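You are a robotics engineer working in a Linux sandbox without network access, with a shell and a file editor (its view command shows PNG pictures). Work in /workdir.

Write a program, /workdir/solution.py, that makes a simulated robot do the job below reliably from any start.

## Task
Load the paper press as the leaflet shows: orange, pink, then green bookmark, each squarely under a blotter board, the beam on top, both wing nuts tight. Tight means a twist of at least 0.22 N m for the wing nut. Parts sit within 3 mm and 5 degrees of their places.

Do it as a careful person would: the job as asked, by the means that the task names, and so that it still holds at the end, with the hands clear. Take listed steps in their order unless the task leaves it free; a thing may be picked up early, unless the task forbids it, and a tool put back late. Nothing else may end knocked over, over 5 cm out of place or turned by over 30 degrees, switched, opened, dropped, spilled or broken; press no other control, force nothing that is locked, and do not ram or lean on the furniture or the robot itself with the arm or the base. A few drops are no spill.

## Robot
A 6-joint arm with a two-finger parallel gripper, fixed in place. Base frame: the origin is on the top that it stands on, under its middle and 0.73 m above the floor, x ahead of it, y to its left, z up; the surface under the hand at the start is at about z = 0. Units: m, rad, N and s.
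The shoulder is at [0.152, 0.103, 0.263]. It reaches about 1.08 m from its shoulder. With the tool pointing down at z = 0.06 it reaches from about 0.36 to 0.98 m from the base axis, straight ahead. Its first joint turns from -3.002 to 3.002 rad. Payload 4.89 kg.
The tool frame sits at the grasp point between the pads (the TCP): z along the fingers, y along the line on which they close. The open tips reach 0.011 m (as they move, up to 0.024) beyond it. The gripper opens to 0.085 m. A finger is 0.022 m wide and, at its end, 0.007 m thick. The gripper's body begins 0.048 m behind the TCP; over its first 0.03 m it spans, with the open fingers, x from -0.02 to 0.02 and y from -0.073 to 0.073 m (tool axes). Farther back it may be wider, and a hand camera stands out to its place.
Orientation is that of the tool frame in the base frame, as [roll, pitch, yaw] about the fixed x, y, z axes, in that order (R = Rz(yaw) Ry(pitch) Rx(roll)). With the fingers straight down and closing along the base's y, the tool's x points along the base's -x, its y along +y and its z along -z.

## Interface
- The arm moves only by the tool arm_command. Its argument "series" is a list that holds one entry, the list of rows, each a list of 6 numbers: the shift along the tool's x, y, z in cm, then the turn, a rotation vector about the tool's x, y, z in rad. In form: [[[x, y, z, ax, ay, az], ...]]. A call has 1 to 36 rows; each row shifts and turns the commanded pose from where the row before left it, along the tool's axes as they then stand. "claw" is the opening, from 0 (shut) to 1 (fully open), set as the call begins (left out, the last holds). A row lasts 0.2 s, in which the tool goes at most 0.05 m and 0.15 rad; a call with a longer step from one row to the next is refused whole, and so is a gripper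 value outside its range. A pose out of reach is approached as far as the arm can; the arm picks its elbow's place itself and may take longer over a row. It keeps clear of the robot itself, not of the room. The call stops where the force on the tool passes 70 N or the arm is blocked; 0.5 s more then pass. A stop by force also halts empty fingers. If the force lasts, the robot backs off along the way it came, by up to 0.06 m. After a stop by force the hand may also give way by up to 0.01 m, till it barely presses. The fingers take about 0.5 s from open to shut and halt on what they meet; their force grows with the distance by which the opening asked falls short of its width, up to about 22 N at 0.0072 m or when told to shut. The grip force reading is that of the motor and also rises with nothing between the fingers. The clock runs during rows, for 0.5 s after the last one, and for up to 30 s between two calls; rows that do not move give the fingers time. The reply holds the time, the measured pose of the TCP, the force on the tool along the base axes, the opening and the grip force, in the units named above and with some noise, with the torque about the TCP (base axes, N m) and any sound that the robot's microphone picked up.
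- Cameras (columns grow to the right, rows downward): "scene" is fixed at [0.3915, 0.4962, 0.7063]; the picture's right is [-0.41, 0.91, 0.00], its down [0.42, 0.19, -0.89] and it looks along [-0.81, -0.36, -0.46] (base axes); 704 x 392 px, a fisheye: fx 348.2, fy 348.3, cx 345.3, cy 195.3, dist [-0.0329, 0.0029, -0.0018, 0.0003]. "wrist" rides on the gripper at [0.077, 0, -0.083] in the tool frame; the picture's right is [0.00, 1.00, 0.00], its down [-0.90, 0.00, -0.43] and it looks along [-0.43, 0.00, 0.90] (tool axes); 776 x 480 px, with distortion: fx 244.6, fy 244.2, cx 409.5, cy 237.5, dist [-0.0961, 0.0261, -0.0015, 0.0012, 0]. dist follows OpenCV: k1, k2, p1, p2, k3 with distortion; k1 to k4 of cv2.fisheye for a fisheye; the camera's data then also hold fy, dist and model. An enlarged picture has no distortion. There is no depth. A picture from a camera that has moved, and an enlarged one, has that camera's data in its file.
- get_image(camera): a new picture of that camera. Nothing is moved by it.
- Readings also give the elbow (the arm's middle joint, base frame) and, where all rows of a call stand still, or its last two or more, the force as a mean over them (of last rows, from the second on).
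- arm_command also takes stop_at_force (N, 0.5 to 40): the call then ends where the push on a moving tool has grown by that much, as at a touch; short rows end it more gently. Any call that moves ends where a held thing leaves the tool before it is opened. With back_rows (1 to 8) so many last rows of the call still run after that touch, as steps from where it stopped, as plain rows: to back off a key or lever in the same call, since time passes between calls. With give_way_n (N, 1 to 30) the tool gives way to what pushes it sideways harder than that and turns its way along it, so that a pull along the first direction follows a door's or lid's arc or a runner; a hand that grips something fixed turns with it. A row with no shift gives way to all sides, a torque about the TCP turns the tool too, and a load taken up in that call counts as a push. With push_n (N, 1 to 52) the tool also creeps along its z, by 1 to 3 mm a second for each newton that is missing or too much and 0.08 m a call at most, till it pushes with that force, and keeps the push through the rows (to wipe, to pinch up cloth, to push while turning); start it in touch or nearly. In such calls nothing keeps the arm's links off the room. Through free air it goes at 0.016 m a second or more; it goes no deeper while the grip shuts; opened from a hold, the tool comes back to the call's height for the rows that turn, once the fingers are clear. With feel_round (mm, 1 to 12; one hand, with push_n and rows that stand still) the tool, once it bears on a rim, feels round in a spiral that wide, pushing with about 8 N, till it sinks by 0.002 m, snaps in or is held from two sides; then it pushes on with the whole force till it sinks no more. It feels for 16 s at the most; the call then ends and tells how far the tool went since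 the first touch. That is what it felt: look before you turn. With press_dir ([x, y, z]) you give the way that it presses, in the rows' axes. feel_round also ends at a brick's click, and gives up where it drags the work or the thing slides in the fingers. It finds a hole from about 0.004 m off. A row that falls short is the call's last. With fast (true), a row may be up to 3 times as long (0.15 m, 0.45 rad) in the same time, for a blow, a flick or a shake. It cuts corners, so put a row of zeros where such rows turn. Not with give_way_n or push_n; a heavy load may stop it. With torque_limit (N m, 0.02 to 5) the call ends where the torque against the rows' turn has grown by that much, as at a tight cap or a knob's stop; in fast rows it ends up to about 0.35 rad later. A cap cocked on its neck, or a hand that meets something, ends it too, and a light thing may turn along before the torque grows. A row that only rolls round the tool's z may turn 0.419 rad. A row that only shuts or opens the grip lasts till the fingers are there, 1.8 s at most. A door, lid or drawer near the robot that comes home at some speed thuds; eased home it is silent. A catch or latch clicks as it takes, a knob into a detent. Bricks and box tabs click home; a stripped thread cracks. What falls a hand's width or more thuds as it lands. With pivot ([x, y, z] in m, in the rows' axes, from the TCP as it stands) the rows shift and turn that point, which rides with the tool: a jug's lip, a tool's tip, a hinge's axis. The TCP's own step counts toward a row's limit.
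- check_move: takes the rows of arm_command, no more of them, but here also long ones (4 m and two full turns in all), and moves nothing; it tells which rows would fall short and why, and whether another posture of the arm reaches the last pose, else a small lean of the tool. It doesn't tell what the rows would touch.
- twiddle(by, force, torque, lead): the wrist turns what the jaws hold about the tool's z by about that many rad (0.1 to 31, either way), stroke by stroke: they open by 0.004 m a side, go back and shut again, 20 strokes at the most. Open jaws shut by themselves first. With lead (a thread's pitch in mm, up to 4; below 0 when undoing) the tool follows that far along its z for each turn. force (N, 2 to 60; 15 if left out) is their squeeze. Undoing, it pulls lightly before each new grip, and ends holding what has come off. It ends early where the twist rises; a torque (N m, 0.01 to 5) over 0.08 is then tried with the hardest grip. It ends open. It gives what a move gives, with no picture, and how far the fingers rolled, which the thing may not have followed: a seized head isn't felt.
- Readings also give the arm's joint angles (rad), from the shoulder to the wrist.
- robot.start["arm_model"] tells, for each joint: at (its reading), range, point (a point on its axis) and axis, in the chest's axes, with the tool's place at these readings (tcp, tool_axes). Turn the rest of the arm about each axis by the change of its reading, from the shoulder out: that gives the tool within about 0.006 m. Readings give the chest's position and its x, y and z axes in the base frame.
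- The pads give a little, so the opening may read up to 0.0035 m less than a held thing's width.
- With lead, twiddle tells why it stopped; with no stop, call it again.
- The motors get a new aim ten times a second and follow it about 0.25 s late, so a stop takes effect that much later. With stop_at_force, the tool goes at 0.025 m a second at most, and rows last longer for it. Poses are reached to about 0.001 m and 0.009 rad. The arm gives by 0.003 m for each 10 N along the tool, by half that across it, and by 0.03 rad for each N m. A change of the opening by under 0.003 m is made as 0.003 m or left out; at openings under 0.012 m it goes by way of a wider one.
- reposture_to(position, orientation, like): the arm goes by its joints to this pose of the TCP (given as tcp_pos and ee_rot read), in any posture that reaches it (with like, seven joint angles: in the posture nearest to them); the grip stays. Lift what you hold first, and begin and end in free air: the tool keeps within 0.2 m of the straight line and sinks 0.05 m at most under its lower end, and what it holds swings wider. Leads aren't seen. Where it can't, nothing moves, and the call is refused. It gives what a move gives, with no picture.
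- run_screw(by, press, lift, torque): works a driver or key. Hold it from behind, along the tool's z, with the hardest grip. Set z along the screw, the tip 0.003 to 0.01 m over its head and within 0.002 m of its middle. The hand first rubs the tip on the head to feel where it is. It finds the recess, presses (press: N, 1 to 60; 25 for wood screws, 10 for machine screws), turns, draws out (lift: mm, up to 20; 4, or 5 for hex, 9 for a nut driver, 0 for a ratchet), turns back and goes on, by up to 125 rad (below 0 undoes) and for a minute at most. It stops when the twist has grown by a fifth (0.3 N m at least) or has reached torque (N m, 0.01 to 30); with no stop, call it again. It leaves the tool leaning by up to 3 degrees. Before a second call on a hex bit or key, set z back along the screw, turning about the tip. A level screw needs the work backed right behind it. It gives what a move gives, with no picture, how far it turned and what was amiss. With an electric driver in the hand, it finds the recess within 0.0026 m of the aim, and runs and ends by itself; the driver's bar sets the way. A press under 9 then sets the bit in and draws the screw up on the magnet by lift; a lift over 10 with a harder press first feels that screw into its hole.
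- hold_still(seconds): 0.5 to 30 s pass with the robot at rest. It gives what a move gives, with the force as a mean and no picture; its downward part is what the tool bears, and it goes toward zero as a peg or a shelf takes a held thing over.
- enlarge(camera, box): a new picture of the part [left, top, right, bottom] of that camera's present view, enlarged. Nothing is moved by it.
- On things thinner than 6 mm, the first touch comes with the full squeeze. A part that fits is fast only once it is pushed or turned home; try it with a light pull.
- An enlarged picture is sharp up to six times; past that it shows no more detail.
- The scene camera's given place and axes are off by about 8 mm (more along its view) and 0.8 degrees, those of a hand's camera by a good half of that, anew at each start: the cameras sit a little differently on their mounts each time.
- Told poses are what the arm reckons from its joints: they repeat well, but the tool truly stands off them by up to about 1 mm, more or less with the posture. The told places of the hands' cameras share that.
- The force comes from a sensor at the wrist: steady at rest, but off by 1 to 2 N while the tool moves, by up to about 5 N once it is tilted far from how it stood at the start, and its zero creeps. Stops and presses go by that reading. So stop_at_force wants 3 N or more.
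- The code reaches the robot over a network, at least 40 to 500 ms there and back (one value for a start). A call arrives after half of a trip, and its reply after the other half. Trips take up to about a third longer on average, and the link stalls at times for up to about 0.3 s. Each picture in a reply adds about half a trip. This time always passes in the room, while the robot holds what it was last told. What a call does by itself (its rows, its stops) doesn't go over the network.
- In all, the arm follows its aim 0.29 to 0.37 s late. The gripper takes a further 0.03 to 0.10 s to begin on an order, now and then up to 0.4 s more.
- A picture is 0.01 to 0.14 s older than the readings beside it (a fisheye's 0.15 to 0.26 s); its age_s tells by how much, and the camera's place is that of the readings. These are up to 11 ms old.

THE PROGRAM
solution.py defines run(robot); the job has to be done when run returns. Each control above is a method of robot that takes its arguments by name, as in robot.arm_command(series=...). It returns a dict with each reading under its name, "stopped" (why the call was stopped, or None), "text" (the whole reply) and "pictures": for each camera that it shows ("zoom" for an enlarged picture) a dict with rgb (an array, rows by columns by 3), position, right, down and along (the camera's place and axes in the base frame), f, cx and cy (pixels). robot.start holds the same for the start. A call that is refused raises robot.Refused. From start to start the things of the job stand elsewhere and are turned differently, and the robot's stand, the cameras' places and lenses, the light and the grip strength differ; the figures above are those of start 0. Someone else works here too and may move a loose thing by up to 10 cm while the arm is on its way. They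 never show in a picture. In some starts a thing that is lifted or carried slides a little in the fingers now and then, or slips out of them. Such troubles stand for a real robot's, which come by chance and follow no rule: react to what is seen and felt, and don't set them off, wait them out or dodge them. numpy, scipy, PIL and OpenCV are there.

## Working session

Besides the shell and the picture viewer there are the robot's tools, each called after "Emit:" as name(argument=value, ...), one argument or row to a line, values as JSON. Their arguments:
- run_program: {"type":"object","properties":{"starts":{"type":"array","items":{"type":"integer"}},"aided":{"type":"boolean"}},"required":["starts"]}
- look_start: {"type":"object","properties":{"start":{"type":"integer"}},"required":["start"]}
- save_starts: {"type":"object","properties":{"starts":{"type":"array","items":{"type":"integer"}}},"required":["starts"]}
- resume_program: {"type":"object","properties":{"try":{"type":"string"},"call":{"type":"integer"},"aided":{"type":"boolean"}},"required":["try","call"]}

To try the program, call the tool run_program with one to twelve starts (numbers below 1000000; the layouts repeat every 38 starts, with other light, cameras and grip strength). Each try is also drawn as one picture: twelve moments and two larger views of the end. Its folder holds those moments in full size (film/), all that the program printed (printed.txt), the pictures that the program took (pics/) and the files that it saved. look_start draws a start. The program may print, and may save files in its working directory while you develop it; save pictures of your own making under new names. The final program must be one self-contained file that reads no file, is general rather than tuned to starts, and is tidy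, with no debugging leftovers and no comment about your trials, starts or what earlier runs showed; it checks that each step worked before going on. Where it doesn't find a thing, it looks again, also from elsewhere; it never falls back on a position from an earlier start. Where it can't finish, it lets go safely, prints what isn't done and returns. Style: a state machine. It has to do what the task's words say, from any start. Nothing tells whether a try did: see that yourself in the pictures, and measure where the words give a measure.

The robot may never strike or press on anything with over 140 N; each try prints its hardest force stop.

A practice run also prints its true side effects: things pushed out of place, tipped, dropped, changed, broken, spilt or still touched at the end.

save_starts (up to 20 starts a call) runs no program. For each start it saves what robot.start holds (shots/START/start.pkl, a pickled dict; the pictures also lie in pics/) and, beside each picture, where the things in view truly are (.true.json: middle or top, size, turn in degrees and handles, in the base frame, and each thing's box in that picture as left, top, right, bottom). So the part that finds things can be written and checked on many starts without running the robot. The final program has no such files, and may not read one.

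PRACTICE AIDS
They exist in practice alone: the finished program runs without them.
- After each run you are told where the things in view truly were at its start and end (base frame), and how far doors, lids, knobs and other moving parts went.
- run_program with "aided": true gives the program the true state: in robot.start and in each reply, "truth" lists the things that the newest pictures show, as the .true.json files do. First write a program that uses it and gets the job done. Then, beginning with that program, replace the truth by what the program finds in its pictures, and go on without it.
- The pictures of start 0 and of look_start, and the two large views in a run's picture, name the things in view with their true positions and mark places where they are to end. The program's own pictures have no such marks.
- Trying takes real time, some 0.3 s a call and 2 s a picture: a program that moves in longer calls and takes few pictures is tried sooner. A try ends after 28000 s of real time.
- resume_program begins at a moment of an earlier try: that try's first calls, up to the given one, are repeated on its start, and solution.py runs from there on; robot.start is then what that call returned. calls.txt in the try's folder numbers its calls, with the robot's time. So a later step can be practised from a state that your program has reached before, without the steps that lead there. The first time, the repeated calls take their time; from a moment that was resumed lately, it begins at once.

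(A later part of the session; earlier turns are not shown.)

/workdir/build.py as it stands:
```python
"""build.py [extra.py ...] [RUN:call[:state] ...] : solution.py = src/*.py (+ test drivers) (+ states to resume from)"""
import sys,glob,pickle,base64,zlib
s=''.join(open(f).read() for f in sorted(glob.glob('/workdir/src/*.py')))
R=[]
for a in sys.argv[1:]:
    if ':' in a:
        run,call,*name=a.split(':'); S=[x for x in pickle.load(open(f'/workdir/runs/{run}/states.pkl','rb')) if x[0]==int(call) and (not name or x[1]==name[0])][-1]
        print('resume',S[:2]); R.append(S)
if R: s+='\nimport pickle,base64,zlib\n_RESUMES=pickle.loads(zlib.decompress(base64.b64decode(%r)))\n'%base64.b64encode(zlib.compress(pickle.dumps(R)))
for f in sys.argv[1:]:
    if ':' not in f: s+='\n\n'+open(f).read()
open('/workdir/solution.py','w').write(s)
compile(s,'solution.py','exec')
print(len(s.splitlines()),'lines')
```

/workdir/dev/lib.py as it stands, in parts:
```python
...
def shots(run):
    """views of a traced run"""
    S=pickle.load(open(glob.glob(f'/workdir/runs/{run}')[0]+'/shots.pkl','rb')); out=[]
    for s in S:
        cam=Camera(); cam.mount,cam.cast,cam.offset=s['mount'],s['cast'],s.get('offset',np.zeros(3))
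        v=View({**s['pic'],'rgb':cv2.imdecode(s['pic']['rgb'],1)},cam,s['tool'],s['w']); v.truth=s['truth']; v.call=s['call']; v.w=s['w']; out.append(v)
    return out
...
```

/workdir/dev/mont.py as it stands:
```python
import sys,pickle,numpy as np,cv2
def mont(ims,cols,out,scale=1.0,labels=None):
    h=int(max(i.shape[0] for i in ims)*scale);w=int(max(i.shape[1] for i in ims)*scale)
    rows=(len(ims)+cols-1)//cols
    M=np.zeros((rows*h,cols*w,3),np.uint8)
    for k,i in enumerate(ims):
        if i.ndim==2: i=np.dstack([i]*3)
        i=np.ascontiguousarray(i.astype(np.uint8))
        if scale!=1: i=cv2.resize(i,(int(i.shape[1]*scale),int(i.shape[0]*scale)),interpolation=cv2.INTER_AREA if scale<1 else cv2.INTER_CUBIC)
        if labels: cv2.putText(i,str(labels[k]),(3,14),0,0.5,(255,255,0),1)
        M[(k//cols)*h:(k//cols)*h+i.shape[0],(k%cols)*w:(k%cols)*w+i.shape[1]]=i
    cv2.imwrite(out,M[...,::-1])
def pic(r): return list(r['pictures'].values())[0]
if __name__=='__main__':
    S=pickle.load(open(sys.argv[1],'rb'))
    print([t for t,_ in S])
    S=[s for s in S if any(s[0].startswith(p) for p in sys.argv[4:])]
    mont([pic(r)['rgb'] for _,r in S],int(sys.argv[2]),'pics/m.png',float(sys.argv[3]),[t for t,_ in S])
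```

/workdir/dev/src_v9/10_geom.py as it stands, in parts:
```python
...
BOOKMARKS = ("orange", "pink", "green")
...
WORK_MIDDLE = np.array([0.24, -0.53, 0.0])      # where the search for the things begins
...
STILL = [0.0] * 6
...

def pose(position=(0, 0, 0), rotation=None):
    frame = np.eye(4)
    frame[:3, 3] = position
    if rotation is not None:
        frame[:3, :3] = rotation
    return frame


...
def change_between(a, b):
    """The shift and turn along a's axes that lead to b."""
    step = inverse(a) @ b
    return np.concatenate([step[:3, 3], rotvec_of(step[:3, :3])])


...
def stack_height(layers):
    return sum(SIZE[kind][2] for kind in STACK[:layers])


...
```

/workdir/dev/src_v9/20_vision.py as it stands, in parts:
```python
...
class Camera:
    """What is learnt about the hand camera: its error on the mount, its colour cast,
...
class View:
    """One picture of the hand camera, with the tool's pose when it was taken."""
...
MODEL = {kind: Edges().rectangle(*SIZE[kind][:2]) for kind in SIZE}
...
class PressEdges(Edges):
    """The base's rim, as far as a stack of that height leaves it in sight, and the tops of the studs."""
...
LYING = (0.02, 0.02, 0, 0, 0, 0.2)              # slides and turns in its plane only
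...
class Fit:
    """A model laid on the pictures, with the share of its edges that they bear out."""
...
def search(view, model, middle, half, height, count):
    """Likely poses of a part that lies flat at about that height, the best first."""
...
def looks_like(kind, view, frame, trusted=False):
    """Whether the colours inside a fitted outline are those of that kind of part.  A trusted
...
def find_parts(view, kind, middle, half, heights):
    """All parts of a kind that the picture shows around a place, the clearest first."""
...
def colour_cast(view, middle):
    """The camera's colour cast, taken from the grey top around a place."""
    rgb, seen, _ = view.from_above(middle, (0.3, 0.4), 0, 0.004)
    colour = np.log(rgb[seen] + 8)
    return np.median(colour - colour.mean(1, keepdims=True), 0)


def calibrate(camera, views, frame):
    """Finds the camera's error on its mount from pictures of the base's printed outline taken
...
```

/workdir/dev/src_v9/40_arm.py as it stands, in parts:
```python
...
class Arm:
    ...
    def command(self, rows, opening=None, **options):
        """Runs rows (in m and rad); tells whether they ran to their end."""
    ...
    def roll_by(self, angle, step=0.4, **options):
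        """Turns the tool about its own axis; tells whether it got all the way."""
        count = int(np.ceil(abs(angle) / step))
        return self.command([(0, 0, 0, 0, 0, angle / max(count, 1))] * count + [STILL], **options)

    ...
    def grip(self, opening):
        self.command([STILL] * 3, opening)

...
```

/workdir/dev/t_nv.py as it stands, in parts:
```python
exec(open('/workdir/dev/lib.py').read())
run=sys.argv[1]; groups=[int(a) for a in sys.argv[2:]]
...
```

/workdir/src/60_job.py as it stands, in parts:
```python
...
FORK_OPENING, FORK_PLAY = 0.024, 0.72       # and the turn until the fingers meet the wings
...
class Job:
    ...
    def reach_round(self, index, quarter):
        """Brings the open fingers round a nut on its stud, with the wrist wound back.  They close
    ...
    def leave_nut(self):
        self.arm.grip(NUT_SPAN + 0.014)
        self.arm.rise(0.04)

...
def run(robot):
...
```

View /workdir/dev/view.png

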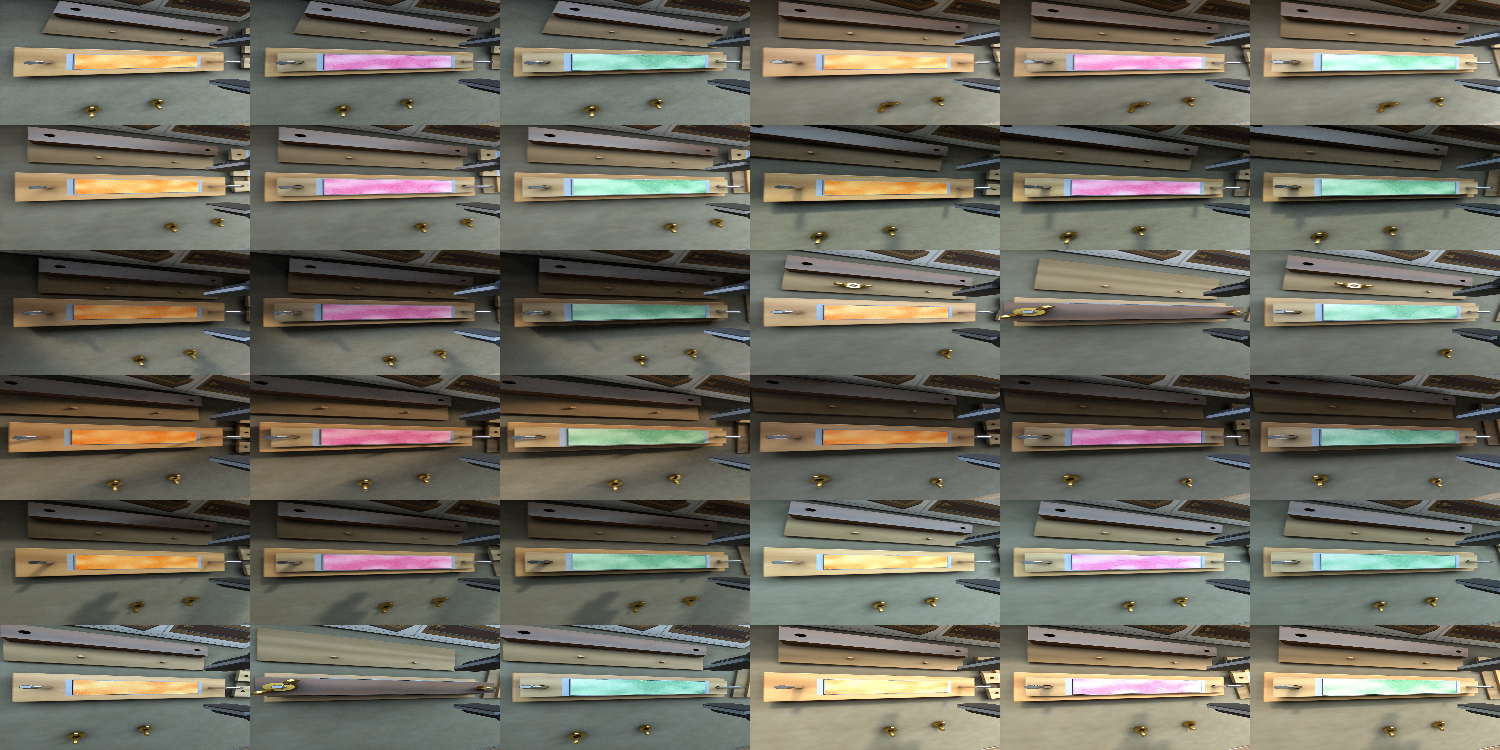

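```bash
cd /workdir && cat > dev/t_marks.py <<'E'
exec(open('/workdir/dev/lib.py').read())
import json,os
from multiprocessing import Pool
def load(f,cam):
    d=json.load(open(f)); d['rgb']=cv2.imread(f[:-4]+'png')[...,::-1]
    v=View(d,cam,pose((0,0,5)),.07); v.hidden[:]=0; return v
def one(run):
    cam=Camera(); F=sorted(glob.glob(run+'/pics/*_zoom.json'))
    w=load(sorted(glob.glob(run+'/pics/*_wrist.json'))[1],cam); cam.cast=colour_cast(w,WORK_MIDDLE)
    base=find_parts(load(F[0],cam),'base',WORK_MIDDLE,(.24,.3),[.03])[0]; base[2,3]=.03
    press=calibrate(cam,[load(f,cam) for f in F[1:7]],base)
    if press is None: return run[-3:]+' no calibration'
    best={}
    for f in F[7:]:
        if abs(json.load(open(f))['position'][2]-.247)>.003: continue
        v=load(f,cam)
        for k,kind in enumerate(BOOKMARKS):
            p=Fit([v],PressEdges(stack_height(2*k+1)),press,LYING,(3,1.5,1)).frame
            seat=p@pose((0,0,stack_height(2*k+1)))
            if looks_like(kind,v,seat):
                fit=Fit([v],MODEL[kind],seat,LYING,(3,1.5,1)); e=change_between(seat,fit.frame)
                if fit.score>.6: best[kind]='%s %4.1f %4.1f mm %4.1f deg s%.2f'%(kind,e[0]*1e3,e[1]*1e3,np.degrees(e[5]),fit.score)
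    return run[-3:]+' '+' | '.join(best.get(k,k+' ?') for k in BOOKMARKS)
with Pool(4) as P: print('\n'.join(P.map(one,sorted(glob.glob(f'/workdir/runs/{sys.argv[1]}_start*')))))
E
python dev/t_marks.py 080; python dev/t_marks.py 078
```

```text
412 orange -0.8 -0.2 mm -0.0 deg s1.00 | pink  0.0  0.1 mm -0.0 deg s1.00 | green -0.0  0.1 mm -0.1 deg s0.95
413 orange -0.5 -0.0 mm -0.3 deg s1.00 | pink -0.2 -0.6 mm  0.2 deg s0.88 | green  0.1 -0.5 mm  0.2 deg s0.83
414 orange -0.6 -0.2 mm -0.1 deg s1.00 | pink -0.1 -0.3 mm  0.0 deg s1.00 | green -0.4 -0.0 mm  0.3 deg s0.94
415 orange -0.8  0.1 mm  0.0 deg s1.00 | pink  0.1  0.0 mm  0.2 deg s1.00 | green -0.1 -0.1 mm  0.2 deg s0.98
416 orange  0.1 -0.0 mm -0.2 deg s1.00 | pink  0.0 -0.5 mm -0.1 deg s1.00 | green  0.1 -0.6 mm -0.4 deg s0.88
417 orange  0.2  0.6 mm -0.1 deg s1.00 | pink -0.2 -0.3 mm -0.3 deg s1.00 | green -0.6 -0.2 mm  0.5 deg s0.88
418 orange  0.1 -0.3 mm -0.0 deg s1.00 | pink -0.4 -0.4 mm -0.0 deg s1.00 | green -0.2 -0.9 mm  0.2 deg s0.77
419 orange  0.0  0.3 mm -0.0 deg s1.00 | pink  0.3  0.2 mm  0.1 deg s1.00 | green -0.8  0.6 mm  0.0 deg s1.00
420 orange -0.9  0.3 mm -0.2 deg s1.00 | pink -0.7 -0.3 mm  0.0 deg s1.00 | green  0.4  0.3 mm -0.5 deg s0.97
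421 orange  0.2  0.1 mm  0.1 deg s1.00 | pink  0.6  0.8 mm  0.0 deg s1.00 | green  0.4  0.2 mm -0.2 deg s0.98
422 orange  0.1 -0.0 mm -0.1 deg s1.00 | pink  0.3 -0.9 mm  0.2 deg s0.98 | green  0.4  0.0 mm -0.3 deg s0.95
423 orange -0.7  0.0 mm  0.2 deg s0.91 | pink  0.5 -0.5 mm -0.2 deg s0.81 | green -0.1 -0.6 mm  0.2 deg s0.86
400 orange -0.1 -0.1 mm  0.3 deg s1.00 | pink -0.4 -0.1 mm -0.0 deg s1.00 | green -0.0  0.5 mm -0.0 deg s1.00
401 orange -0.5 -0.4 mm  0.5 deg s1.00 | pink -0.7 -0.3 mm -0.1 deg s1.00 | green  0.1 -0.6 mm  0.2 deg s0.67
402 orange  0.0 -0.3 mm  0.2 deg s0.73 | pink  0.0 -0.4 mm -0.1 deg s0.86 | green -0.1 -0.2 mm  0.1 deg s0.67
403 orange -0.4 -0.0 mm  0.0 deg s1.00 | pink  0.2 -0.1 mm  0.3 deg s0.78 | green ?
404 orange  0.4  0.2 mm -0.2 deg s1.00 | pink -0.2  0.3 mm -0.4 deg s1.00 | green -0.4  0.5 mm  0.0 deg s0.98
405 orange -0.1  0.3 mm  0.3 deg s1.00 | pink -0.1 -0.3 mm  0.1 deg s1.00 | green  0.3  0.2 mm  0.2 deg s0.95
406 orange -0.5 -0.2 mm  0.1 deg s1.00 | pink -0.2 -0.5 mm -0.2 deg s0.98 | green  0.3 -0.4 mm  0.1 deg s0.88
407 orange  0.1 -0.1 mm  0.0 deg s1.00 | pink -0.1  0.1 mm -0.1 deg s1.00 | green  0.7  0.5 mm -0.2 deg s0.98
408 orange  0.3  0.7 mm -0.2 deg s1.00 | pink  0.6  0.7 mm -0.1 deg s1.00 | green  0.1 -0.3 mm  0.0 deg s0.69
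409 orange -0.6 -0.4 mm -0.1 deg s1.00 | pink -0.6 -0.4 mm -0.1 deg s1.00 | green -0.0 -0.0 mm  0.3 deg s0.94
410 orange -0.3 -0.1 mm -0.1 deg s1.00 | pink  0.3  0.1 mm -0.4 deg s0.97 | green -0.5 -0.2 mm -0.2 deg s0.86
411 orange -0.4 -0.4 mm  0.0 deg s1.00 | pink  0.2 -0.0 mm -0.3 deg s0.98 | green -0.1 -0.4 mm  0.1 deg s0.94
```

```bash
cd /workdir && cat > dev/x_twist.py <<'E'
# dev: after the job, turn each nut on a little and read the torque at which it moves
_fin=Job.finish
def _fin2(s):
    a=s.arm; _fin(s)
    for i in ((0,1) if int(abs(s.press[0,3])*1e6)%2 else (1,0)):
        s.reach_round(i,0); a.grip(FORK_OPENING); zero=a.torque[2]; T=[]; r0=None
        a.roll_by(FORK_PLAY-.2,.2)
        for k in range(40):
            a.command([(0,0,0,0,0,.02),STILL]); t=abs(a.torque[2]-zero)
            if t>.06 and r0 is None: r0=a.roll
            if r0 is not None:
                T.append(t)
                if a.roll-r0>.2: break
        print('nut',i,' '.join('%.2f'%t for t in T)); a.roll_by(-.3); s.leave_nut()
_fin2.__name__='finish'; Job.finish=_fin2
E
python build.py dev/trace.py dev/x_twist.py
```

```text
2183 lines
```

Emit:
run_program(
  starts=[424,425,426,427,428,429,430,431],
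  aided=true,
)

```text
start 424: the program ran to its end; ended at 1851 s after 1220 calls; force stops 0; side effects: none; picture: runs/081_start424/film.png
truly, at the start (base frame, m): press base middle [0.245, -0.48, 0.046], turned -90.0 degrees; orange bookmark middle [0.319, -0.24, 0.017], turned -98.0 degrees; blotter board middle [0.241, -0.762, 0.02], turned -92.0 degrees; pink bookmark middle [0.4, -0.251, 0.017], turned -98.0 degrees; blotter board middle [0.323, -0.765, 0.02], turned -92.0 degrees; green bookmark middle [0.238, -0.228, 0.017], turned -98.0 degrees; blotter board middle [0.405, -0.768, 0.02], turned -92.0 degrees; press beam middle [0.415, -0.48, 0.017], turned -90.0 degrees; wing nut middle [0.119, -0.385, 0.009], turned 102.0 degrees; wing nut middle [0.34, -0.585, 0.017], turned 150.0 degrees
truly, at the end (base frame, m): press base middle [0.231, -0.479, 0.046], turned -97.0 degrees; blotter board middle [0.232, -0.479, 0.055], turned -97.0 degrees; press beam middle [0.232, -0.479, 0.068], turned -98.0 degrees; wing nut middle [0.244, -0.383, 0.088], turned 148.0 degrees; wing nut middle [0.219, -0.575, 0.088], turned 83.0 degrees; beam rest middle [0.385, -0.48, 0.008], turned -90.0 degrees; blotter rest middle [0.323, -0.765, 0.008], turned -92.0 degrees; press leaflet middle [0.571, -0.458, 0.133], turned -92.0 degrees; bookmark rest middle [0.319, -0.24, 0.008], turned -98.0 degrees
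The press is loaded and both wing nuts are tight.
nut 0 0.16 0.28 0.58 0.85 1.03 1.18 1.44 1.36 1.10 1.44 1.09 1.33 1.02
Setback: the fingers came down on a wing nut
Setback: a wing nut is caught and cannot be lifted
Setback: a wing nut is caught and cannot be lifted
Setback: a wing nut is caught and cannot be lifted
Setback: a wing nut is caught and cannot be lifted
Setback: a wing nut is caught and cannot be lifted
Setback: a wing nut is caught and cannot be lifted
Setback: a wing nut is caught and cannot be lifted
Setback: a wing nut is caught and cannot be lifted
Setback: a wing nut is caught and cannot be lifted
Setback: a wing nut is caught and cannot be lifted
Setback: a wing nut is caught and cannot be lifted
Setback: a wing nut is caught and cannot be lifted
Setback: a wing nut is caught and cannot be lifted
Setback: a wing nut is caught and cannot be lifted
Setback: a wing nut is caught and cannot be lifted
Setback: a wing nut is caught and cannot be lifted
Setback: a wing nut is caught and cannot be lifted
Not done: put a wing nut on its stud, tighten the wing nuts

start 425: the program ran to its end; ended at 1831 s after 1215 calls; force stops 0; side effects: none; picture: runs/081_start425/film.png
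truly, at the start (base frame, m): press base middle [0.245, -0.53, 0.046], turned -90.0 degrees; orange bookmark middle [0.319, -0.274, 0.017], turned -90.0 degrees; blotter board middle [0.237, -0.819, 0.02], turned -94.0 degrees; pink bookmark middle [0.401, -0.274, 0.017], turned -90.0 degrees; blotter board middle [0.319, -0.824, 0.02], turned -94.0 degrees; green bookmark middle [0.237, -0.274, 0.017], turned -90.0 degrees; blotter board middle [0.401, -0.83, 0.02], turned -94.0 degrees; press beam middle [0.415, -0.53, 0.017], turned -90.0 degrees; wing nut middle [0.118, -0.581, 0.009], turned 132.0 degrees; wing nut middle [0.038, -0.641, 0.009], turned 144.0 degrees; beam rest middle [0.385, -0.53, 0.008], turned -90.0 degrees; bookmark rest middle [0.319, -0.274, 0.008], turned -90.0 degrees
truly, at the end (base frame, m): press base middle [0.234, -0.528, 0.046], turned -97.0 degrees; blotter board middle [0.234, -0.528, 0.035], turned -97.0 degrees; blotter board middle [0.234, -0.528, 0.045], turned -97.0 degrees; blotter board middle [0.234, -0.528, 0.055], turned -97.0 degrees; press beam middle [0.235, -0.527, 0.068], turned -97.0 degrees; wing nut middle [0.246, -0.431, 0.088], turned 147.0 degrees; wing nut middle [0.222, -0.624, 0.088], turned 87.0 degrees; beam rest middle [0.385, -0.53, 0.008], turned -90.0 degrees; blotter rest middle [0.319, -0.824, 0.008], turned -94.0 degrees; press leaflet middle [0.562, -0.53, 0.133], turned -89.0 degrees; bookmark rest middle [0.319, -0.274, 0.008], turned -90.0 degrees
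Setback: the fingers did not get a wing nut
The press is loaded and both wing nuts are tight.
nut 0 0.10 0.22 0.39 0.59 0.75 1.00 1.19 1.24 1.08 1.15 1.00 1.49 1.64 1.09
Setback: the fingers came down on a wing nut
Setback: a wing nut is caught and cannot be lifted
Setback: a wing nut is caught and cannot be lifted
Setback: a wing nut is caught and cannot be lifted
Setback: a wing nut is caught and cannot be lifted
Setback: a wing nut is caught and cannot be lifted
Setback: a wing nut is caught and cannot be lifted
Setback: a wing nut is caught and cannot be lifted
Setback: a wing nut is caught and cannot be lifted
Setback: a wing nut is caught and cannot be lifted
Setback: a wing nut is caught and cannot be lifted
Setback: a wing nut is caught and cannot be lifted
Setback: a wing nut is caught and cannot be lifted
Setback: a wing nut is caught and cannot be lifted
Setback: a wing nut is caught and cannot be lifted
Setback: a wing nut is caught and cannot be lifted
Setback: a wing nut is caught and cannot be lifted
Setback: a wing nut is caught and cannot be lifted
Not done: put a wing nut on its stud, tighten the wing nuts

start 426: the program ran to its end; ended at 914 s after 564 calls; force stops 0; side effects: none; picture: runs/081_start426/film.png
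truly, at the start (base frame, m): press base middle [0.248, -0.485, 0.046], turned -92.0 degrees; orange bookmark middle [0.324, -0.231, 0.017], turned -86.0 degrees; blotter board middle [0.234, -0.772, 0.02], turned -92.0 degrees; pink bookmark middle [0.406, -0.224, 0.017], turned -86.0 degrees; blotter board middle [0.316, -0.774, 0.02], turned -92.0 degrees; green bookmark middle [0.242, -0.237, 0.017], turned -86.0 degrees; blotter board middle [0.398, -0.777, 0.02], turned -92.0 degrees; press beam middle [0.415, -0.48, 0.017], turned -90.0 degrees; wing nut middle [0.338, -0.615, 0.009], turned -55.0 degrees; wing nut middle [0.111, -0.535, 0.009], turned 155.0 degrees; blotter rest middle [0.316, -0.774, 0.008], turned -92.0 degrees; beam rest middle [0.385, -0.48, 0.008], turned -90.0 degrees
truly, at the end (base frame, m): press base middle [0.247, -0.487, 0.046], turned -94.0 degrees; blotter board middle [0.248, -0.487, 0.045], turned -94.0 degrees; blotter board middle [0.248, -0.487, 0.055], turned -94.0 degrees; press beam middle [0.248, -0.487, 0.068], turned -94.0 degrees; wing nut middle [0.254, -0.39, 0.088], turned 133.0 degrees; wing nut middle [0.24, -0.584, 0.088], turned 89.0 degrees; beam rest middle [0.385, -0.48, 0.008], turned -90.0 degrees; blotter rest middle [0.316, -0.774, 0.008], turned -92.0 degrees; press leaflet middle [0.568, -0.453, 0.133], turned -92.0 degrees
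The press is loaded and both wing nuts are tight.
nut 0 0.07 0.28 0.52 0.79 0.98 1.08 1.37 1.24 1.44 0.99 1.51 1.01 1.26
nut 1 0.16 0.17 0.13 0.15 0.17 0.16 0.16 0.14 0.16 0.15 0.16

start 427: the program ran to its end; ended at 1069 s after 584 calls; force stops 0; side effects: none; picture: runs/081_start427/film.png
truly, at the start (base frame, m): press base middle [0.245, -0.53, 0.046], turned -90.0 degrees; orange bookmark middle [0.289, -0.285, 0.017], turned -87.0 degrees; blotter board middle [0.238, -0.793, 0.02], turned -96.0 degrees; pink bookmark middle [0.371, -0.28, 0.017], turned -87.0 degrees; blotter board middle [0.319, -0.802, 0.02], turned -96.0 degrees; green bookmark middle [0.207, -0.289, 0.017], turned -87.0 degrees; blotter board middle [0.401, -0.811, 0.02], turned -96.0 degrees; press beam middle [0.417, -0.508, 0.017], turned -87.0 degrees; wing nut middle [0.137, -0.475, 0.009], turned -80.0 degrees; wing nut middle [0.325, -0.525, 0.009], turned 121.0 degrees; blotter rest middle [0.319, -0.802, 0.008], turned -96.0 degrees
truly, at the end (base frame, m): press base middle [0.24, -0.531, 0.046], turned -94.0 degrees; blotter board middle [0.24, -0.532, 0.035], turned -93.0 degrees; blotter board middle [0.24, -0.532, 0.045], turned -94.0 degrees; blotter board middle [0.24, -0.531, 0.055], turned -94.0 degrees; press beam middle [0.24, -0.532, 0.068], turned -94.0 degrees; wing nut middle [0.246, -0.434, 0.088], turned 128.0 degrees; wing nut middle [0.233, -0.628, 0.088], turned -118.0 degrees; beam rest middle [0.391, -0.512, 0.008], turned -87.0 degrees; blotter rest middle [0.319, -0.802, 0.008], turned -96.0 degrees; press leaflet middle [0.565, -0.518, 0.133], turned -91.0 degrees; bookmark rest middle [0.289, -0.285, 0.008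], turned -87.0 degrees
Setback: the held part slipped out of the fingers
The press is loaded and both wing nuts are tight.
nut 0 0.18 0.41 0.61 0.75 0.94 1.08 1.13 0.95 1.25 1.12 1.27 0.97 1.22
nut 1 0.18 0.18 0.16 0.14 0.13 0.17 0.16 0.17 0.14 0.15 0.15 0.15

start 428: the program ran to its end; ended at 1085 s after 659 calls; force stops 0; side effects: none; picture: runs/081_start428/film.png
truly, at the start (base frame, m): press base middle [0.245, -0.53, 0.046], turned -90.0 degrees; orange bookmark middle [0.315, -0.277, 0.017], turned -88.0 degrees; blotter board middle [0.208, -0.797, 0.02], turned -101.0 degrees; pink bookmark middle [0.397, -0.274, 0.017], turned -88.0 degrees; blotter board middle [0.288, -0.813, 0.02], turned -101.0 degrees; green bookmark middle [0.233, -0.28, 0.017], turned -88.0 degrees; blotter board middle [0.369, -0.829, 0.02], turned -101.0 degrees; press beam middle [0.415, -0.53, 0.017], turned -90.0 degrees; wing nut middle [0.36, -0.385, 0.009], turned 4.0 degrees; wing nut middle [0.332, -0.633, 0.017], turned 14.0 degrees; bookmark rest middle [0.315, -0.277, 0.008], turned -88.0 degrees; beam rest middle [0.385, -0.53, 0.008], turned -90.0 degrees; press leaflet middle [0.557, -0.526, 0.133], turned -90.0 degrees; orange t-shirt middle [0.301, 0.053, 0.036], its own corners (two of the hem, then the upper outer ends) [[0.305, -0.026, 0.005], [0.297, 0.046, 0.005], [0.399, 0.102, 0.005], [0.224, -0.002, 0.005]], the middle of its top edge [0.324, 0.137, 0.009], 21% lying open; shirt basket middle [0.31, 0.05, 0.043], turned 0.0 degrees
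truly, at the end (base frame, m): press base middle [0.246, -0.53, 0.046], turned -92.0 degrees; blotter board middle [0.246, -0.53, 0.035], turned -92.0 degrees; blotter board middle [0.246, -0.53, 0.045], turned -92.0 degrees; blotter board middle [0.247, -0.53, 0.055], turned -92.0 degrees; press beam middle [0.247, -0.53, 0.068], turned -92.0 degrees; wing nut middle [0.243, -0.627, 0.088], turned -91.0 degrees; wing nut middle [0.249, -0.433, 0.088], turned 129.0 degrees; bookmark rest middle [0.315, -0.277, 0.008], turned -88.0 degrees; beam rest middle [0.385, -0.53, 0.008], turned -90.0 degrees; press leaflet middle [0.557, -0.526, 0.133], turned -90.0 degrees; blotter rest middle [0.288, -0.813, 0.008], turned -101.0 degrees
Setback: the fingers did not get a wing nut
Setback: the held part slipped out of the fingers
Setback: the held part slipped out of the fingers
The press is loaded and both wing nuts are tight.
nut 1 0.08 0.18 0.31 0.42 0.62 0.86 0.96 1.11 1.34 1.54 1.34 1.25 1.35
nut 0 0.07 0.09 0.12 0.10 0.11 0.18 0.21 0.25 0.27 0.27 0.32 0.32

start 429: the program ran to its end; ended at 1129 s after 584 calls; force stops 0; side effects: none; picture: runs/081_start429/film.png
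truly, at the start (base frame, m): press base middle [0.256, -0.44, 0.046], turned -89.0 degrees; orange bookmark middle [0.294, -0.173, 0.017], turned -95.0 degrees; blotter board middle [0.22, -0.727, 0.02], turned -86.0 degrees; pink bookmark middle [0.376, -0.181, 0.017], turned -95.0 degrees; blotter board middle [0.301, -0.722, 0.02], turned -86.0 degrees; green bookmark middle [0.212, -0.166, 0.017], turned -95.0 degrees; blotter board middle [0.383, -0.716, 0.02], turned -86.0 degrees; press beam middle [0.419, -0.428, 0.017], turned -87.0 degrees; wing nut middle [0.136, -0.447, 0.009], turned 53.0 degrees; wing nut middle [0.07, -0.492, 0.009], turned -33.0 degrees
truly, at the end (base frame, m): press base middle [0.255, -0.439, 0.046], turned -91.0 degrees; blotter board middle [0.256, -0.439, 0.035], turned -91.0 degrees; blotter board middle [0.256, -0.439, 0.045], turned -91.0 degrees; blotter board middle [0.256, -0.439, 0.055], turned -91.0 degrees; press beam middle [0.256, -0.44, 0.068], turned -91.0 degrees; wing nut middle [0.253, -0.536, 0.088], turned 91.0 degrees; wing nut middle [0.256, -0.342, 0.088], turned 136.0 degrees; beam rest middle [0.389, -0.429, 0.008], turned -87.0 degrees; blotter rest middle [0.301, -0.722, 0.008], turned -86.0 degrees; press leaflet middle [0.563, -0.434, 0.133], turned -90.0 degrees; bookmark rest middle [0.294, -0.173, 0.008], turned -95.0 degrees
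Setback: the fingers did not get a wing nut
The press is loaded and both wing nuts are tight.
nut 0 0.10 0.25 0.38 0.51 0.61 0.83 1.02 1.24 1.30 0.97 1.27 1.33 1.04
nut 1 0.22 0.15 0.17 0.12 0.14 0.12 0.13 0.13 0.14 0.14 0.15 0.12

start 430: the program ran to its end; ended at 960 s after 556 calls; force stops 0; side effects: none; picture: runs/081_start430/film.png
truly, at the start (base frame, m): press base middle [0.245, -0.43, 0.046], turned -90.0 degrees; orange bookmark middle [0.29, -0.186, 0.017], turned -86.0 degrees; blotter board middle [0.245, -0.715, 0.02], turned -89.0 degrees; pink bookmark middle [0.372, -0.181, 0.017], turned -86.0 degrees; blotter board middle [0.327, -0.714, 0.02], turned -89.0 degrees; green bookmark middle [0.208, -0.191, 0.017], turned -86.0 degrees; blotter board middle [0.409, -0.713, 0.02], turned -89.0 degrees; press beam middle [0.415, -0.43, 0.017], turned -90.0 degrees; wing nut middle [0.113, -0.503, 0.009], turned 173.0 degrees; wing nut middle [0.337, -0.57, 0.011], turned -174.0 degrees; blotter rest middle [0.327, -0.714, 0.008], turned -89.0 degrees
truly, at the end (base frame, m): press base middle [0.252, -0.427, 0.046], turned -94.0 degrees; blotter board middle [0.252, -0.427, 0.035], turned -94.0 degrees; blotter board middle [0.252, -0.428, 0.045], turned -94.0 degrees; blotter board middle [0.252, -0.428, 0.055], turned -94.0 degrees; press beam middle [0.252, -0.427, 0.068], turned -94.0 degrees; wing nut middle [0.259, -0.331, 0.088], turned 148.0 degrees; wing nut middle [0.244, -0.524, 0.088], turned 91.0 degrees; beam rest middle [0.385, -0.43, 0.008], turned -90.0 degrees; blotter rest middle [0.327, -0.714, 0.008], turned -89.0 degrees; press leaflet middle [0.565, -0.413, 0.133], turned -90.0 degrees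; bookmark rest middle [0.29, -0.186, 0.008], turned -86.0 degrees
The press is loaded and both wing nuts are tight.
nut 0 0.10 0.14 0.26 0.35 0.54 0.55 0.74 1.02 1.10 0.30 0.39 0.43
nut 1 0.17 0.24 0.41 0.49 0.67 0.75 0.83 1.05 1.26 1.31 1.16 1.00 1.26

start 431: the program ran to its end; ended at 987 s after 582 calls; force stops 0; side effects: none; picture: runs/081_start431/film.png
truly, at the start (base frame, m): press base middle [0.249, -0.483, 0.046], turned -91.0 degrees; orange bookmark middle [0.302, -0.22, 0.017], turned -85.0 degrees; blotter board middle [0.239, -0.741, 0.02], turned -89.0 degrees; pink bookmark middle [0.383, -0.213, 0.017], turned -85.0 degrees; blotter board middle [0.321, -0.739, 0.02], turned -89.0 degrees; green bookmark middle [0.22, -0.227, 0.017], turned -85.0 degrees; blotter board middle [0.403, -0.737, 0.02], turned -89.0 degrees; press beam middle [0.415, -0.467, 0.017], turned -92.0 degrees; wing nut middle [0.354, -0.465, 0.017], turned -107.0 degrees; wing nut middle [0.347, -0.541, 0.017], turned 91.0 degrees
truly, at the end (base frame, m): press base middle [0.248, -0.484, 0.046], turned -92.0 degrees; blotter board middle [0.249, -0.485, 0.045], turned -92.0 degrees; blotter board middle [0.248, -0.485, 0.055], turned -92.0 degrees; press beam middle [0.248, -0.485, 0.068], turned -92.0 degrees; wing nut middle [0.252, -0.388, 0.088], turned 149.0 degrees; wing nut middle [0.244, -0.581, 0.088], turned 93.0 degrees; blotter rest middle [0.321, -0.739, 0.008], turned -89.0 degrees; beam rest middle [0.386, -0.466, 0.008], turned -91.0 degrees; press leaflet middle [0.566, -0.498, 0.133], turned -92.0 degrees; bookmark rest middle [0.302, -0.22, 0.008], turned -85.0 degrees
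Setback: the held part slipped out of the fingers
The press is loaded and both wing nuts are tight.
nut 0 0.10 0.19 0.42 0.58 0.72 0.78 0.98 1.19 1.35 1.39 1.00 1.04 0.94
nut 1 0.19 0.12 0.12 0.12 0.13 0.13 0.12 0.13 0.12 0.11 0.11
```

```bash
cd /workdir && cat > dev/t_tw.py <<'E'
import pickle,sys,re
for s in (424,425,426,427,428,429,430,431):
    S=pickle.load(open(f'/workdir/runs/081_start{s}/shots.pkl','rb'))
    L=open(f'/workdir/runs/081_start{s}/log.txt').read().split('\n')
    i=next(k for k,l in enumerate(L) if 'STATE finish' in l); call=int(L[i].split()[-1])
    last=[x for x in S if x['call']<=call][-1]
    print(s,[(t.get('name'),t.get('turn_deg',t.get('turn')),[round(v,3) for v in t['middle'][:2]]) for t in last['truth'] if t.get('name') in('wing nut','press base')] if isinstance(last['truth'],list) else type(last['truth']))
    print('    ',[re.search(r'Tz(\S+)',l).group(1) for l in L[:i] if 'torque' in l and 'stopped' in l and 'Tz' in l][-5:])
E
python dev/t_tw.py; grep -n "STATE finish" -A75 runs/081_start427/log.txt | grep "#" | cut -c1-130 | sed -n 1,70p
```

```text
1094-      #530 t984.5 (195.0 -527.9 250.3|0.0 -0.2 90.2) w70.3 g0.1 F[ 0.6  0.2 -1.3] Tz0.000 q6 -0.00 
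1097-      #531 t986.2 (195.1 -527.8 250.5|0.0 -0.2 90.2) w52.5 g0.0 F[ 0.7  0.  -1.3] Tz0.020 q6 -0.00 mean force: [0.54, 0.06, -
1098-      #532 t988.7 (243.7 -431.0 142.0|0.3 0.3 131.9) w52.5 g0.1 F[ 0.2  0.2 -1. ] Tz0.020 q6 -0.61 
1099-      #533 t990.0 (243.8 -431.4 125.8|0.2 0.2 131.8) w52.5 g0.0 F[ 0.2 -0.4 -0.8] Tz0.000 q6 -0.61 
1100-      #534 t992.1 (244.0 -431.2 107.7|0.2 0.2 131.8) w52.5 g0.1 F[ 0.2 -0.4 -0.6] Tz0.020 q6 -0.61 
1102-      #535 t993.8 (244.0 -431.1 107.7|0.2 0.2 131.8) w24.4 g0.0 F[ 0.1 -0.1 -0.7] Tz0.020 q6 -0.61 mean force: [0.22, -0.25, 
1103-      #536 t995.5 (243.9 -431.1 107.6|0.3 0.2 101.9) w24.4 g0.0 F[ 0.3  0.  -1.4] Tz-0.010 q6 -0.09 
1104-      #537 t996.8 (243.9 -431.1 107.6|-0.3 0.1 101.0) w24.4 g0.0 F[ 0.3 -0.2 -0.9] Tz0.030 q6 -0.08 
1105-      #538 t998.1 (243.8 -431.2 107.7|-0.2 0.0 99.8) w24.4 g0.0 F[ 1.1 -0.3 -1. ] Tz0.030 q6 -0.06 
1106-      #539 t999.4 (243.8 -431.2 107.7|-0.3 0.1 98.5) w24.4 g0.1 F[ 0.8  0.  -1. ] Tz0.020 q6 -0.04 
1107-      #540 t1000.7 (243.8 -431.2 107.6|-0.2 0.1 97.5) w24.4 g0.0 F[ 0.4 -0.3 -1.3] Tz0.000 q6 -0.02 
1108-      #541 t1002.0 (243.8 -431.3 107.6|-0.3 0.1 96.3) w24.4 g0.1 F[ 0.3 -0.6 -0.6] Tz0.040 q6 0.00 
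1109-      #542 t1003.3 (243.8 -431.3 107.6|-0.3 0.1 95.3) w24.4 g0.0 F[ 0.6 -0.1 -1.1] Tz0.020 q6 0.02 
1110-      #543 t1004.6 (243.8 -431.3 107.6|-0.3 0.1 93.8) w24.4 g0.1 F[ 0.2 -0.4 -0.9] Tz0.010 q6 0.04 
1111-      #544 t1005.9 (243.8 -431.3 107.6|-0.2 0.1 92.8) w24.4 g0.0 F[ 0.4 -0.3 -1.1] Tz0.000 q6 0.06 
1112-      #545 t1007.2 (243.8 -431.3 107.5|-0.3 0.1 91.9) w24.4 g0.1 F[-0.3 -0.3 -0.6] Tz0.020 q6 0.08 
1113-      #546 t1008.5 (243.9 -431.2 107.5|-0.2 0.1 90.4) w24.4 g0.3 F[ 1.1  0.4 -0.5] Tz0.040 q6 0.10 
1114-      #547 t1009.8 (244.0 -431.1 107.5|-0.2 0.1 89.6) w24.8 g0.8 F[ 0.6  0.4 -0.5] Tz0.080 q6 0.12 
1115-      #548 t1011.7 (244.0 -431.2 107.5|-0.2 0.1 88.3) w25.6 g6.5 F[-0.2 -0.2 -0.3] Tz0.200 q6 0.14 
1116-      #549 t1013.0 (244.0 -431.2 107.5|-0.2 0.1 87.8) w26.0 g6.0 F[ 0.1 -0.1 -0.4] Tz0.430 q6 0.15 
1117-      #550 t1014.3 (244.1 -431.2 107.5|-0.2 0.1 86.9) w26.5 g7.7 F[ 0.2 -1.  -0.6] Tz0.630 q6 0.17 
1118-      #551 t1015.6 (244.1 -431.3 107.4|-0.2 0.1 86.2) w26.9 g9.7 F[ 0.5 -0.6 -0.7] Tz0.770 q6 0.18 
1119-      #552 t1016.9 (244.2 -431.4 107.4|-0.2 0.1 85.3) w27.5 g11.0 F[-0.1 -1.8 -0.8] Tz0.960 q6 0.20 
1120-      #553 t1019.1 (244.4 -431.4 107.4|-0.2 0.1 84.4) w28.3 g13.6 F[ 0.1 -1.2 -1.1] Tz1.100 q6 0.21 
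1121-      #554 t1021.0 (245.2 -431.0 107.4|-0.3 -0.0 83.4) w28.8 g17.3 F[ 3.6 -1.5 -1.2] Tz1.150 q6 0.23 
1122-      #555 t1022.4 (245.1 -431.5 107.4|-0.2 0.0 81.7) w28.8 g18.2 F[ 3.9 -1.4 -0.2] Tz0.970 q6 0.26 
1123-      #556 t1023.7 (245.1 -431.5 107.4|-0.2 0.0 81.2) w29.2 g17.0 F[ 2.9 -2.6 -0.8] Tz1.270 q6 0.27 
1124-      #557 t1025.0 (245.1 -431.9 107.3|-0.3 0.0 79.7) w29.2 g18.5 F[ 2.7 -2.4 -0.8] Tz1.140 q6 0.29 
1125-      #558 t1026.3 (245.1 -431.7 107.3|-0.3 -0.1 78.9) w29.6 g19.6 F[ 3.1 -1.2 -1.2] Tz1.290 q6 0.31 
1126-      #559 t1027.5 (244.9 -431.4 107.5|-0.2 -0.1 77.1) w29.6 g19.8 F[ 3.1 -0.3 -1.2] Tz0.990 q6 0.34 
1127-      #560 t1028.8 (244.9 -431.3 107.5|-0.2 -0.2 76.7) w29.6 g20.1 F[ 3.3 -2.4 -1.4] Tz1.240 q6 0.34 
1128-      #561 t1030.2 (243.8 -430.9 108.6|-0.2 0.2 91.7) w23.9 g0.0 F[ 0.2  0.3 -0.7] Tz0.000 q6 0.08 stopped in row 2: the held
1130-      #562 t1032.8 (244.1 -431.1 107.5|-0.2 0.3 91.6) w54.8 g0.1 F[ 0.8 -0.1 -0.6] Tz0.010 q6 0.09 mean force: [0.39, -0.04, 
1131-      #563 t1034.3 (244.2 -431.0 147.4|-0.2 0.3 91.6) w54.8 g0.1 F[ 0.6 -0.4 -1.2] Tz0.000 q6 0.09 
1134-      #564 t1035.8 (244.2 -431.0 147.3|-0.2 0.3 91.6) w52.1 g0.0 F[ 0.3 -0.4 -1.3] Tz0.000 q6 0.09 mean force: [0.5, -0.59, -
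1135-      #565 t1041.1 (246.3 -624.6 142.7|0.1 0.2 -114.0) w52.1 g0.0 F[ 0.1 -0.3 -1.1] Tz-0.010 q6 -2.64 
1136-      #566 t1042.4 (246.2 -625.2 125.9|0.1 0.2 -114.0) w52.1 g0.1 F[-0.1 -0.1 -1.2] Tz0.040 q6 -2.64 
1137-      #567 t1044.5 (245.2 -624.7 107.9|0.1 0.2 -114.0) w52.1 g0.1 F[ 0.8 -0.1  0. ] Tz0.010 q6 -2.64 
1139-      #568 t1046.2 (242.4 -624.7 111.7|-0.6 0.9 -114.3) w25.6 g5.8 F[-7.4  5.6  8.4] Tz-0.080 q6 -2.63 mean force: [-6.34, 4.
1140-      #569 t1047.9 (242.3 -623.5 107.5|-0.6 0.7 -143.9) w25.2 g5.3 F[-7.6  4.9 -0.2] Tz0.130 q6 -2.12 
1141-      #570 t1049.2 (242.9 -623.7 107.4|-0.4 0.7 -144.9) w25.2 g3.2 F[-4.7  4.  -1.7] Tz0.100 q6 -2.10 
1142-      #571 t1050.5 (243.1 -623.6 107.4|-0.6 0.3 -146.1) w25.2 g4.0 F[-6.3  5.3  1.1] Tz0.100 q6 -2.08 
1143-      #572 t1051.8 (243.2 -623.4 107.3|-0.4 0.3 -147.4) w25.2 g4.2 F[-6.3  4.5  0.8] Tz0.080 q6 -2.06 
1144-      #573 t1053.0 (242.9 -623.3 107.3|-0.1 0.4 -148.3) w25.2 g3.6 F[-4.2  5.5 -0.8] Tz0.060 q6 -2.05 
1145-      #574 t1054.4 (242.9 -623.2 107.4|-0.5 0.3 -149.6) w25.2 g3.4 F[-3.5  5.9 -0.6] Tz0.050 q6 -2.02 
1146-      #575 t1055.7 (243.3 -623.1 107.3|-0.4 0.3 -150.6) w25.2 g3.8 F[-6.4  4.8 -0.9] Tz0.090 q6 -2.00 
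1147-      #576 t1057.0 (242.9 -623.2 107.3|0.1 0.3 -152.0) w25.2 g3.6 F[-5.5  4.3 -1.5] Tz0.080 q6 -1.98 
1148-      #577 t1058.2 (243.2 -623.1 107.2|-0.5 0.4 -153.2) w25.2 g4.0 F[-6.6  5.2 -1. ] Tz0.090 q6 -1.96 
1149-      #578 t1059.6 (243.0 -623.1 107.2|-0.3 0.5 -154.1) w25.2 g3.5 F[-4.5  5.6 -0.7] Tz0.060 q6 -1.94 
1150-      #579 t1060.9 (242.9 -623.3 107.3|-0.4 0.3 -155.4) w25.6 g4.5 F[-6.   6.8 -0.6] Tz0.070 q6 -1.92 
1151-      #580 t1062.2 (242.8 -623.4 107.2|-0.3 0.5 -156.3) w25.6 g4.9 F[-6.3  6.8 -1. ] Tz0.070 q6 -1.90 
1152-      #581 t1063.4 (243.5 -622.9 107.2|-0.0 0.6 -157.8) w25.2 g4.4 F[-5.2  6.2 -1.1] Tz0.070 q6 -1.88 
1153-      #582 t1064.7 (244.8 -623.2 107.4|0.2 0.5 -140.7) w24.8 g2.1 F[-0.9  4.9 -1. ] Tz0.020 q6 -2.18 
1155-      #583 t1067.3 (244.5 -622.8 107.4|0.2 0.5 -140.6) w55.2 g0.0 F[ 0.7  0.3 -0.8] Tz0.010 q6 -2.18 mean force: [0.53, -0.15
1156-      #584 t1068.9 (244.8 -624.3 148.2|-0.3 0.0 -140.6) w55.2 g0.0 F[ 0.3 -0.3 -0.9] Tz0.000 q6 -2.18 Traceback (most recent call last):
  File "/workdir/dev/t_tw.py", line 7, in <module>
    print(s,[(t.get('name'),t.get('turn_deg',t.get('turn')),[round(v,3) for v in t['middle'][:2]]) for t in last['truth'] if t.get('name') in('wing nut','press base')] if isinstance(last['truth'],list) else type(last['truth']))
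                                                                                 ~^^^^^^^^^^
KeyError: 'middle'
```

```bash
cd /workdir && cat > dev/t_tw.py <<'E'
import pickle,sys,re
for s in (424,425,426,427,428,429,430,431):
    S=pickle.load(open(f'/workdir/runs/081_start{s}/shots.pkl','rb'))
    L=open(f'/workdir/runs/081_start{s}/log.txt').read().split('\n')
    i=next(k for k,l in enumerate(L) if 'STATE finish' in l); call=int(L[i].split()[-1])
    last=[x for x in S if x['call']<=call][-1]
    if s==424: print([t for t in last['truth'] if 'nut' in str(t)][0])
    print(s,[(t['name'][-4:],[v for k,v in t.items() if 'turn' in k or 'yaw' in k]) for t in last['truth'] if t.get('name') in('wing nut','press base')],
      'Tz at the stops',[re.search(r'Tz(\S+)',l).group(1) for l in L[:i] if 'torque' in l and 'stopped' in l and 'Tz' in l][-5:])
E
python dev/t_tw.py; grep "stopped" runs/081_start427/log.txt | grep torque | tail -5 | cut -c1-260; cat dev/sum.py | head -30
```

```text
{'name': 'wing nut', 'centre': [0.244, -0.381, 0.088], 'size': [0.041, 0.018, 0.022], 'yaw': 155.0, 'tilt': 0, 'foot_top_z': [0.077, 0.099]}
424 [('base', [-90.0]), (' nut', [155.0]), (' nut', [91.0])] Tz at the stops ['0.150', '0.360', '0.340', '0.390', '0.320']
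425 [('base', [-90.0]), (' nut', [154.0]), (' nut', [94.0])] Tz at the stops ['0.280', '0.400', '0.340', '0.350', '0.310']
426 [('base', [-92.0]), (' nut', [135.0]), (' nut', [91.0])] Tz at the stops ['0.110', '0.320', '0.410', '0.290', '0.410']
427 [('base', [-90.0]), (' nut', [132.0]), (' nut', [-114.0])] Tz at the stops ['0.050', '0.330', '0.410', '0.340', '0.400']
428 [('base', [-90.0]), (' nut', [-90.0]), (' nut', [130.0])] Tz at the stops ['0.020', '0.340', '0.280', '0.320', '0.260']
429 [('base', [-89.0]), (' nut', [92.0]), (' nut', [138.0])] Tz at the stops ['0.030', '0.210', '0.260', '0.230', '0.270']
430 [('base', [-90.0]), (' nut', [152.0]), (' nut', [95.0])] Tz at the stops ['0.170', '0.240', '0.220', '0.210', '0.220']
431 [('base', [-91.0]), (' nut', [151.0]), (' nut', [95.0])] Tz at the stops ['0.110', '0.250', '0.280', '0.260', '0.300']
      #481 t865.0 (245.3 -625.3 107.6|-0.1 -0.1 108.5) w24.4 g0.6 F[ 0.3 -0.6 -0.7] Tz0.050 q6 -0.24 stopped in row 29: the torque grew by the amount asked; the commanded pose is now the measured one
      #494 t910.8 (244.6 -432.0 107.2|-0.0 0.2 87.2) w26.5 g10.4 F[ 2.  -2.7 -0.4] Tz0.330 q6 0.17 stopped in row 10: the torque grew by the amount asked; the commanded pose is now the measured one
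      #501 t931.0 (245.5 -624.8 106.2|0.2 0.3 20.2) w27.3 g12.0 F[ 0.1  1.  -0.3] Tz0.410 q6 1.30 stopped in row 5: the torque grew by the amount asked; the commanded pose is now the measured one
      #507 t945.5 (244.2 -431.1 106.3|-0.0 -0.0 86.7) w26.9 g11.6 F[ 1.1 -0.4 -0.7] Tz0.340 q6 0.17 stopped in row 15: the torque grew by the amount asked; the commanded pose is now the measured one
      #513 t961.2 (245.3 -624.4 105.8|0.1 -0.4 -158.8) w26.5 g11.5 F[-0.9 -0.6 -0.4] Tz0.400 q6 -1.86 stopped in row 14: the torque grew by the amount asked; the commanded pose is now the measured one
"""sum.py RUN : states and setbacks of each start of a run"""
import sys,glob,re
for d in sorted(glob.glob('/workdir/runs/%s_*'%sys.argv[1])):
    try: L=open(d+'/log.txt').read().split('\n')
    except: print(d,'no log'); continue
    out=[];last=None
    for i,l in enumerate(L):
        m=re.match(r'== STATE (\w+) at call (\d+)',l)
        if m:
            n=m[1]
            if n=='recover': out.append('\n   !! %s: %s ->'%(m[2],re.sub(r'.*SETBACK ','',L[i-1])[:70]))
            elif n!=last and (len(sys.argv)>2 or n.split('_')[0] in ('find','drag','park','review','finish','put','start','slide','topple','draw','recount')): out.append('%s:%s'%(n.replace('find_','f'),m[2]))
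            last=n
        if l.startswith('DROP'): out.append('\n '+l)
        if 'heard' in l: out.append('[%s@%s]'%(re.search(r'heard: (\w+)',l)[1],l.split()[0]))
        if 'Traceback' in l: out.append('TRACEBACK')
    print(d.split('/')[-1],' '.join(out))
```

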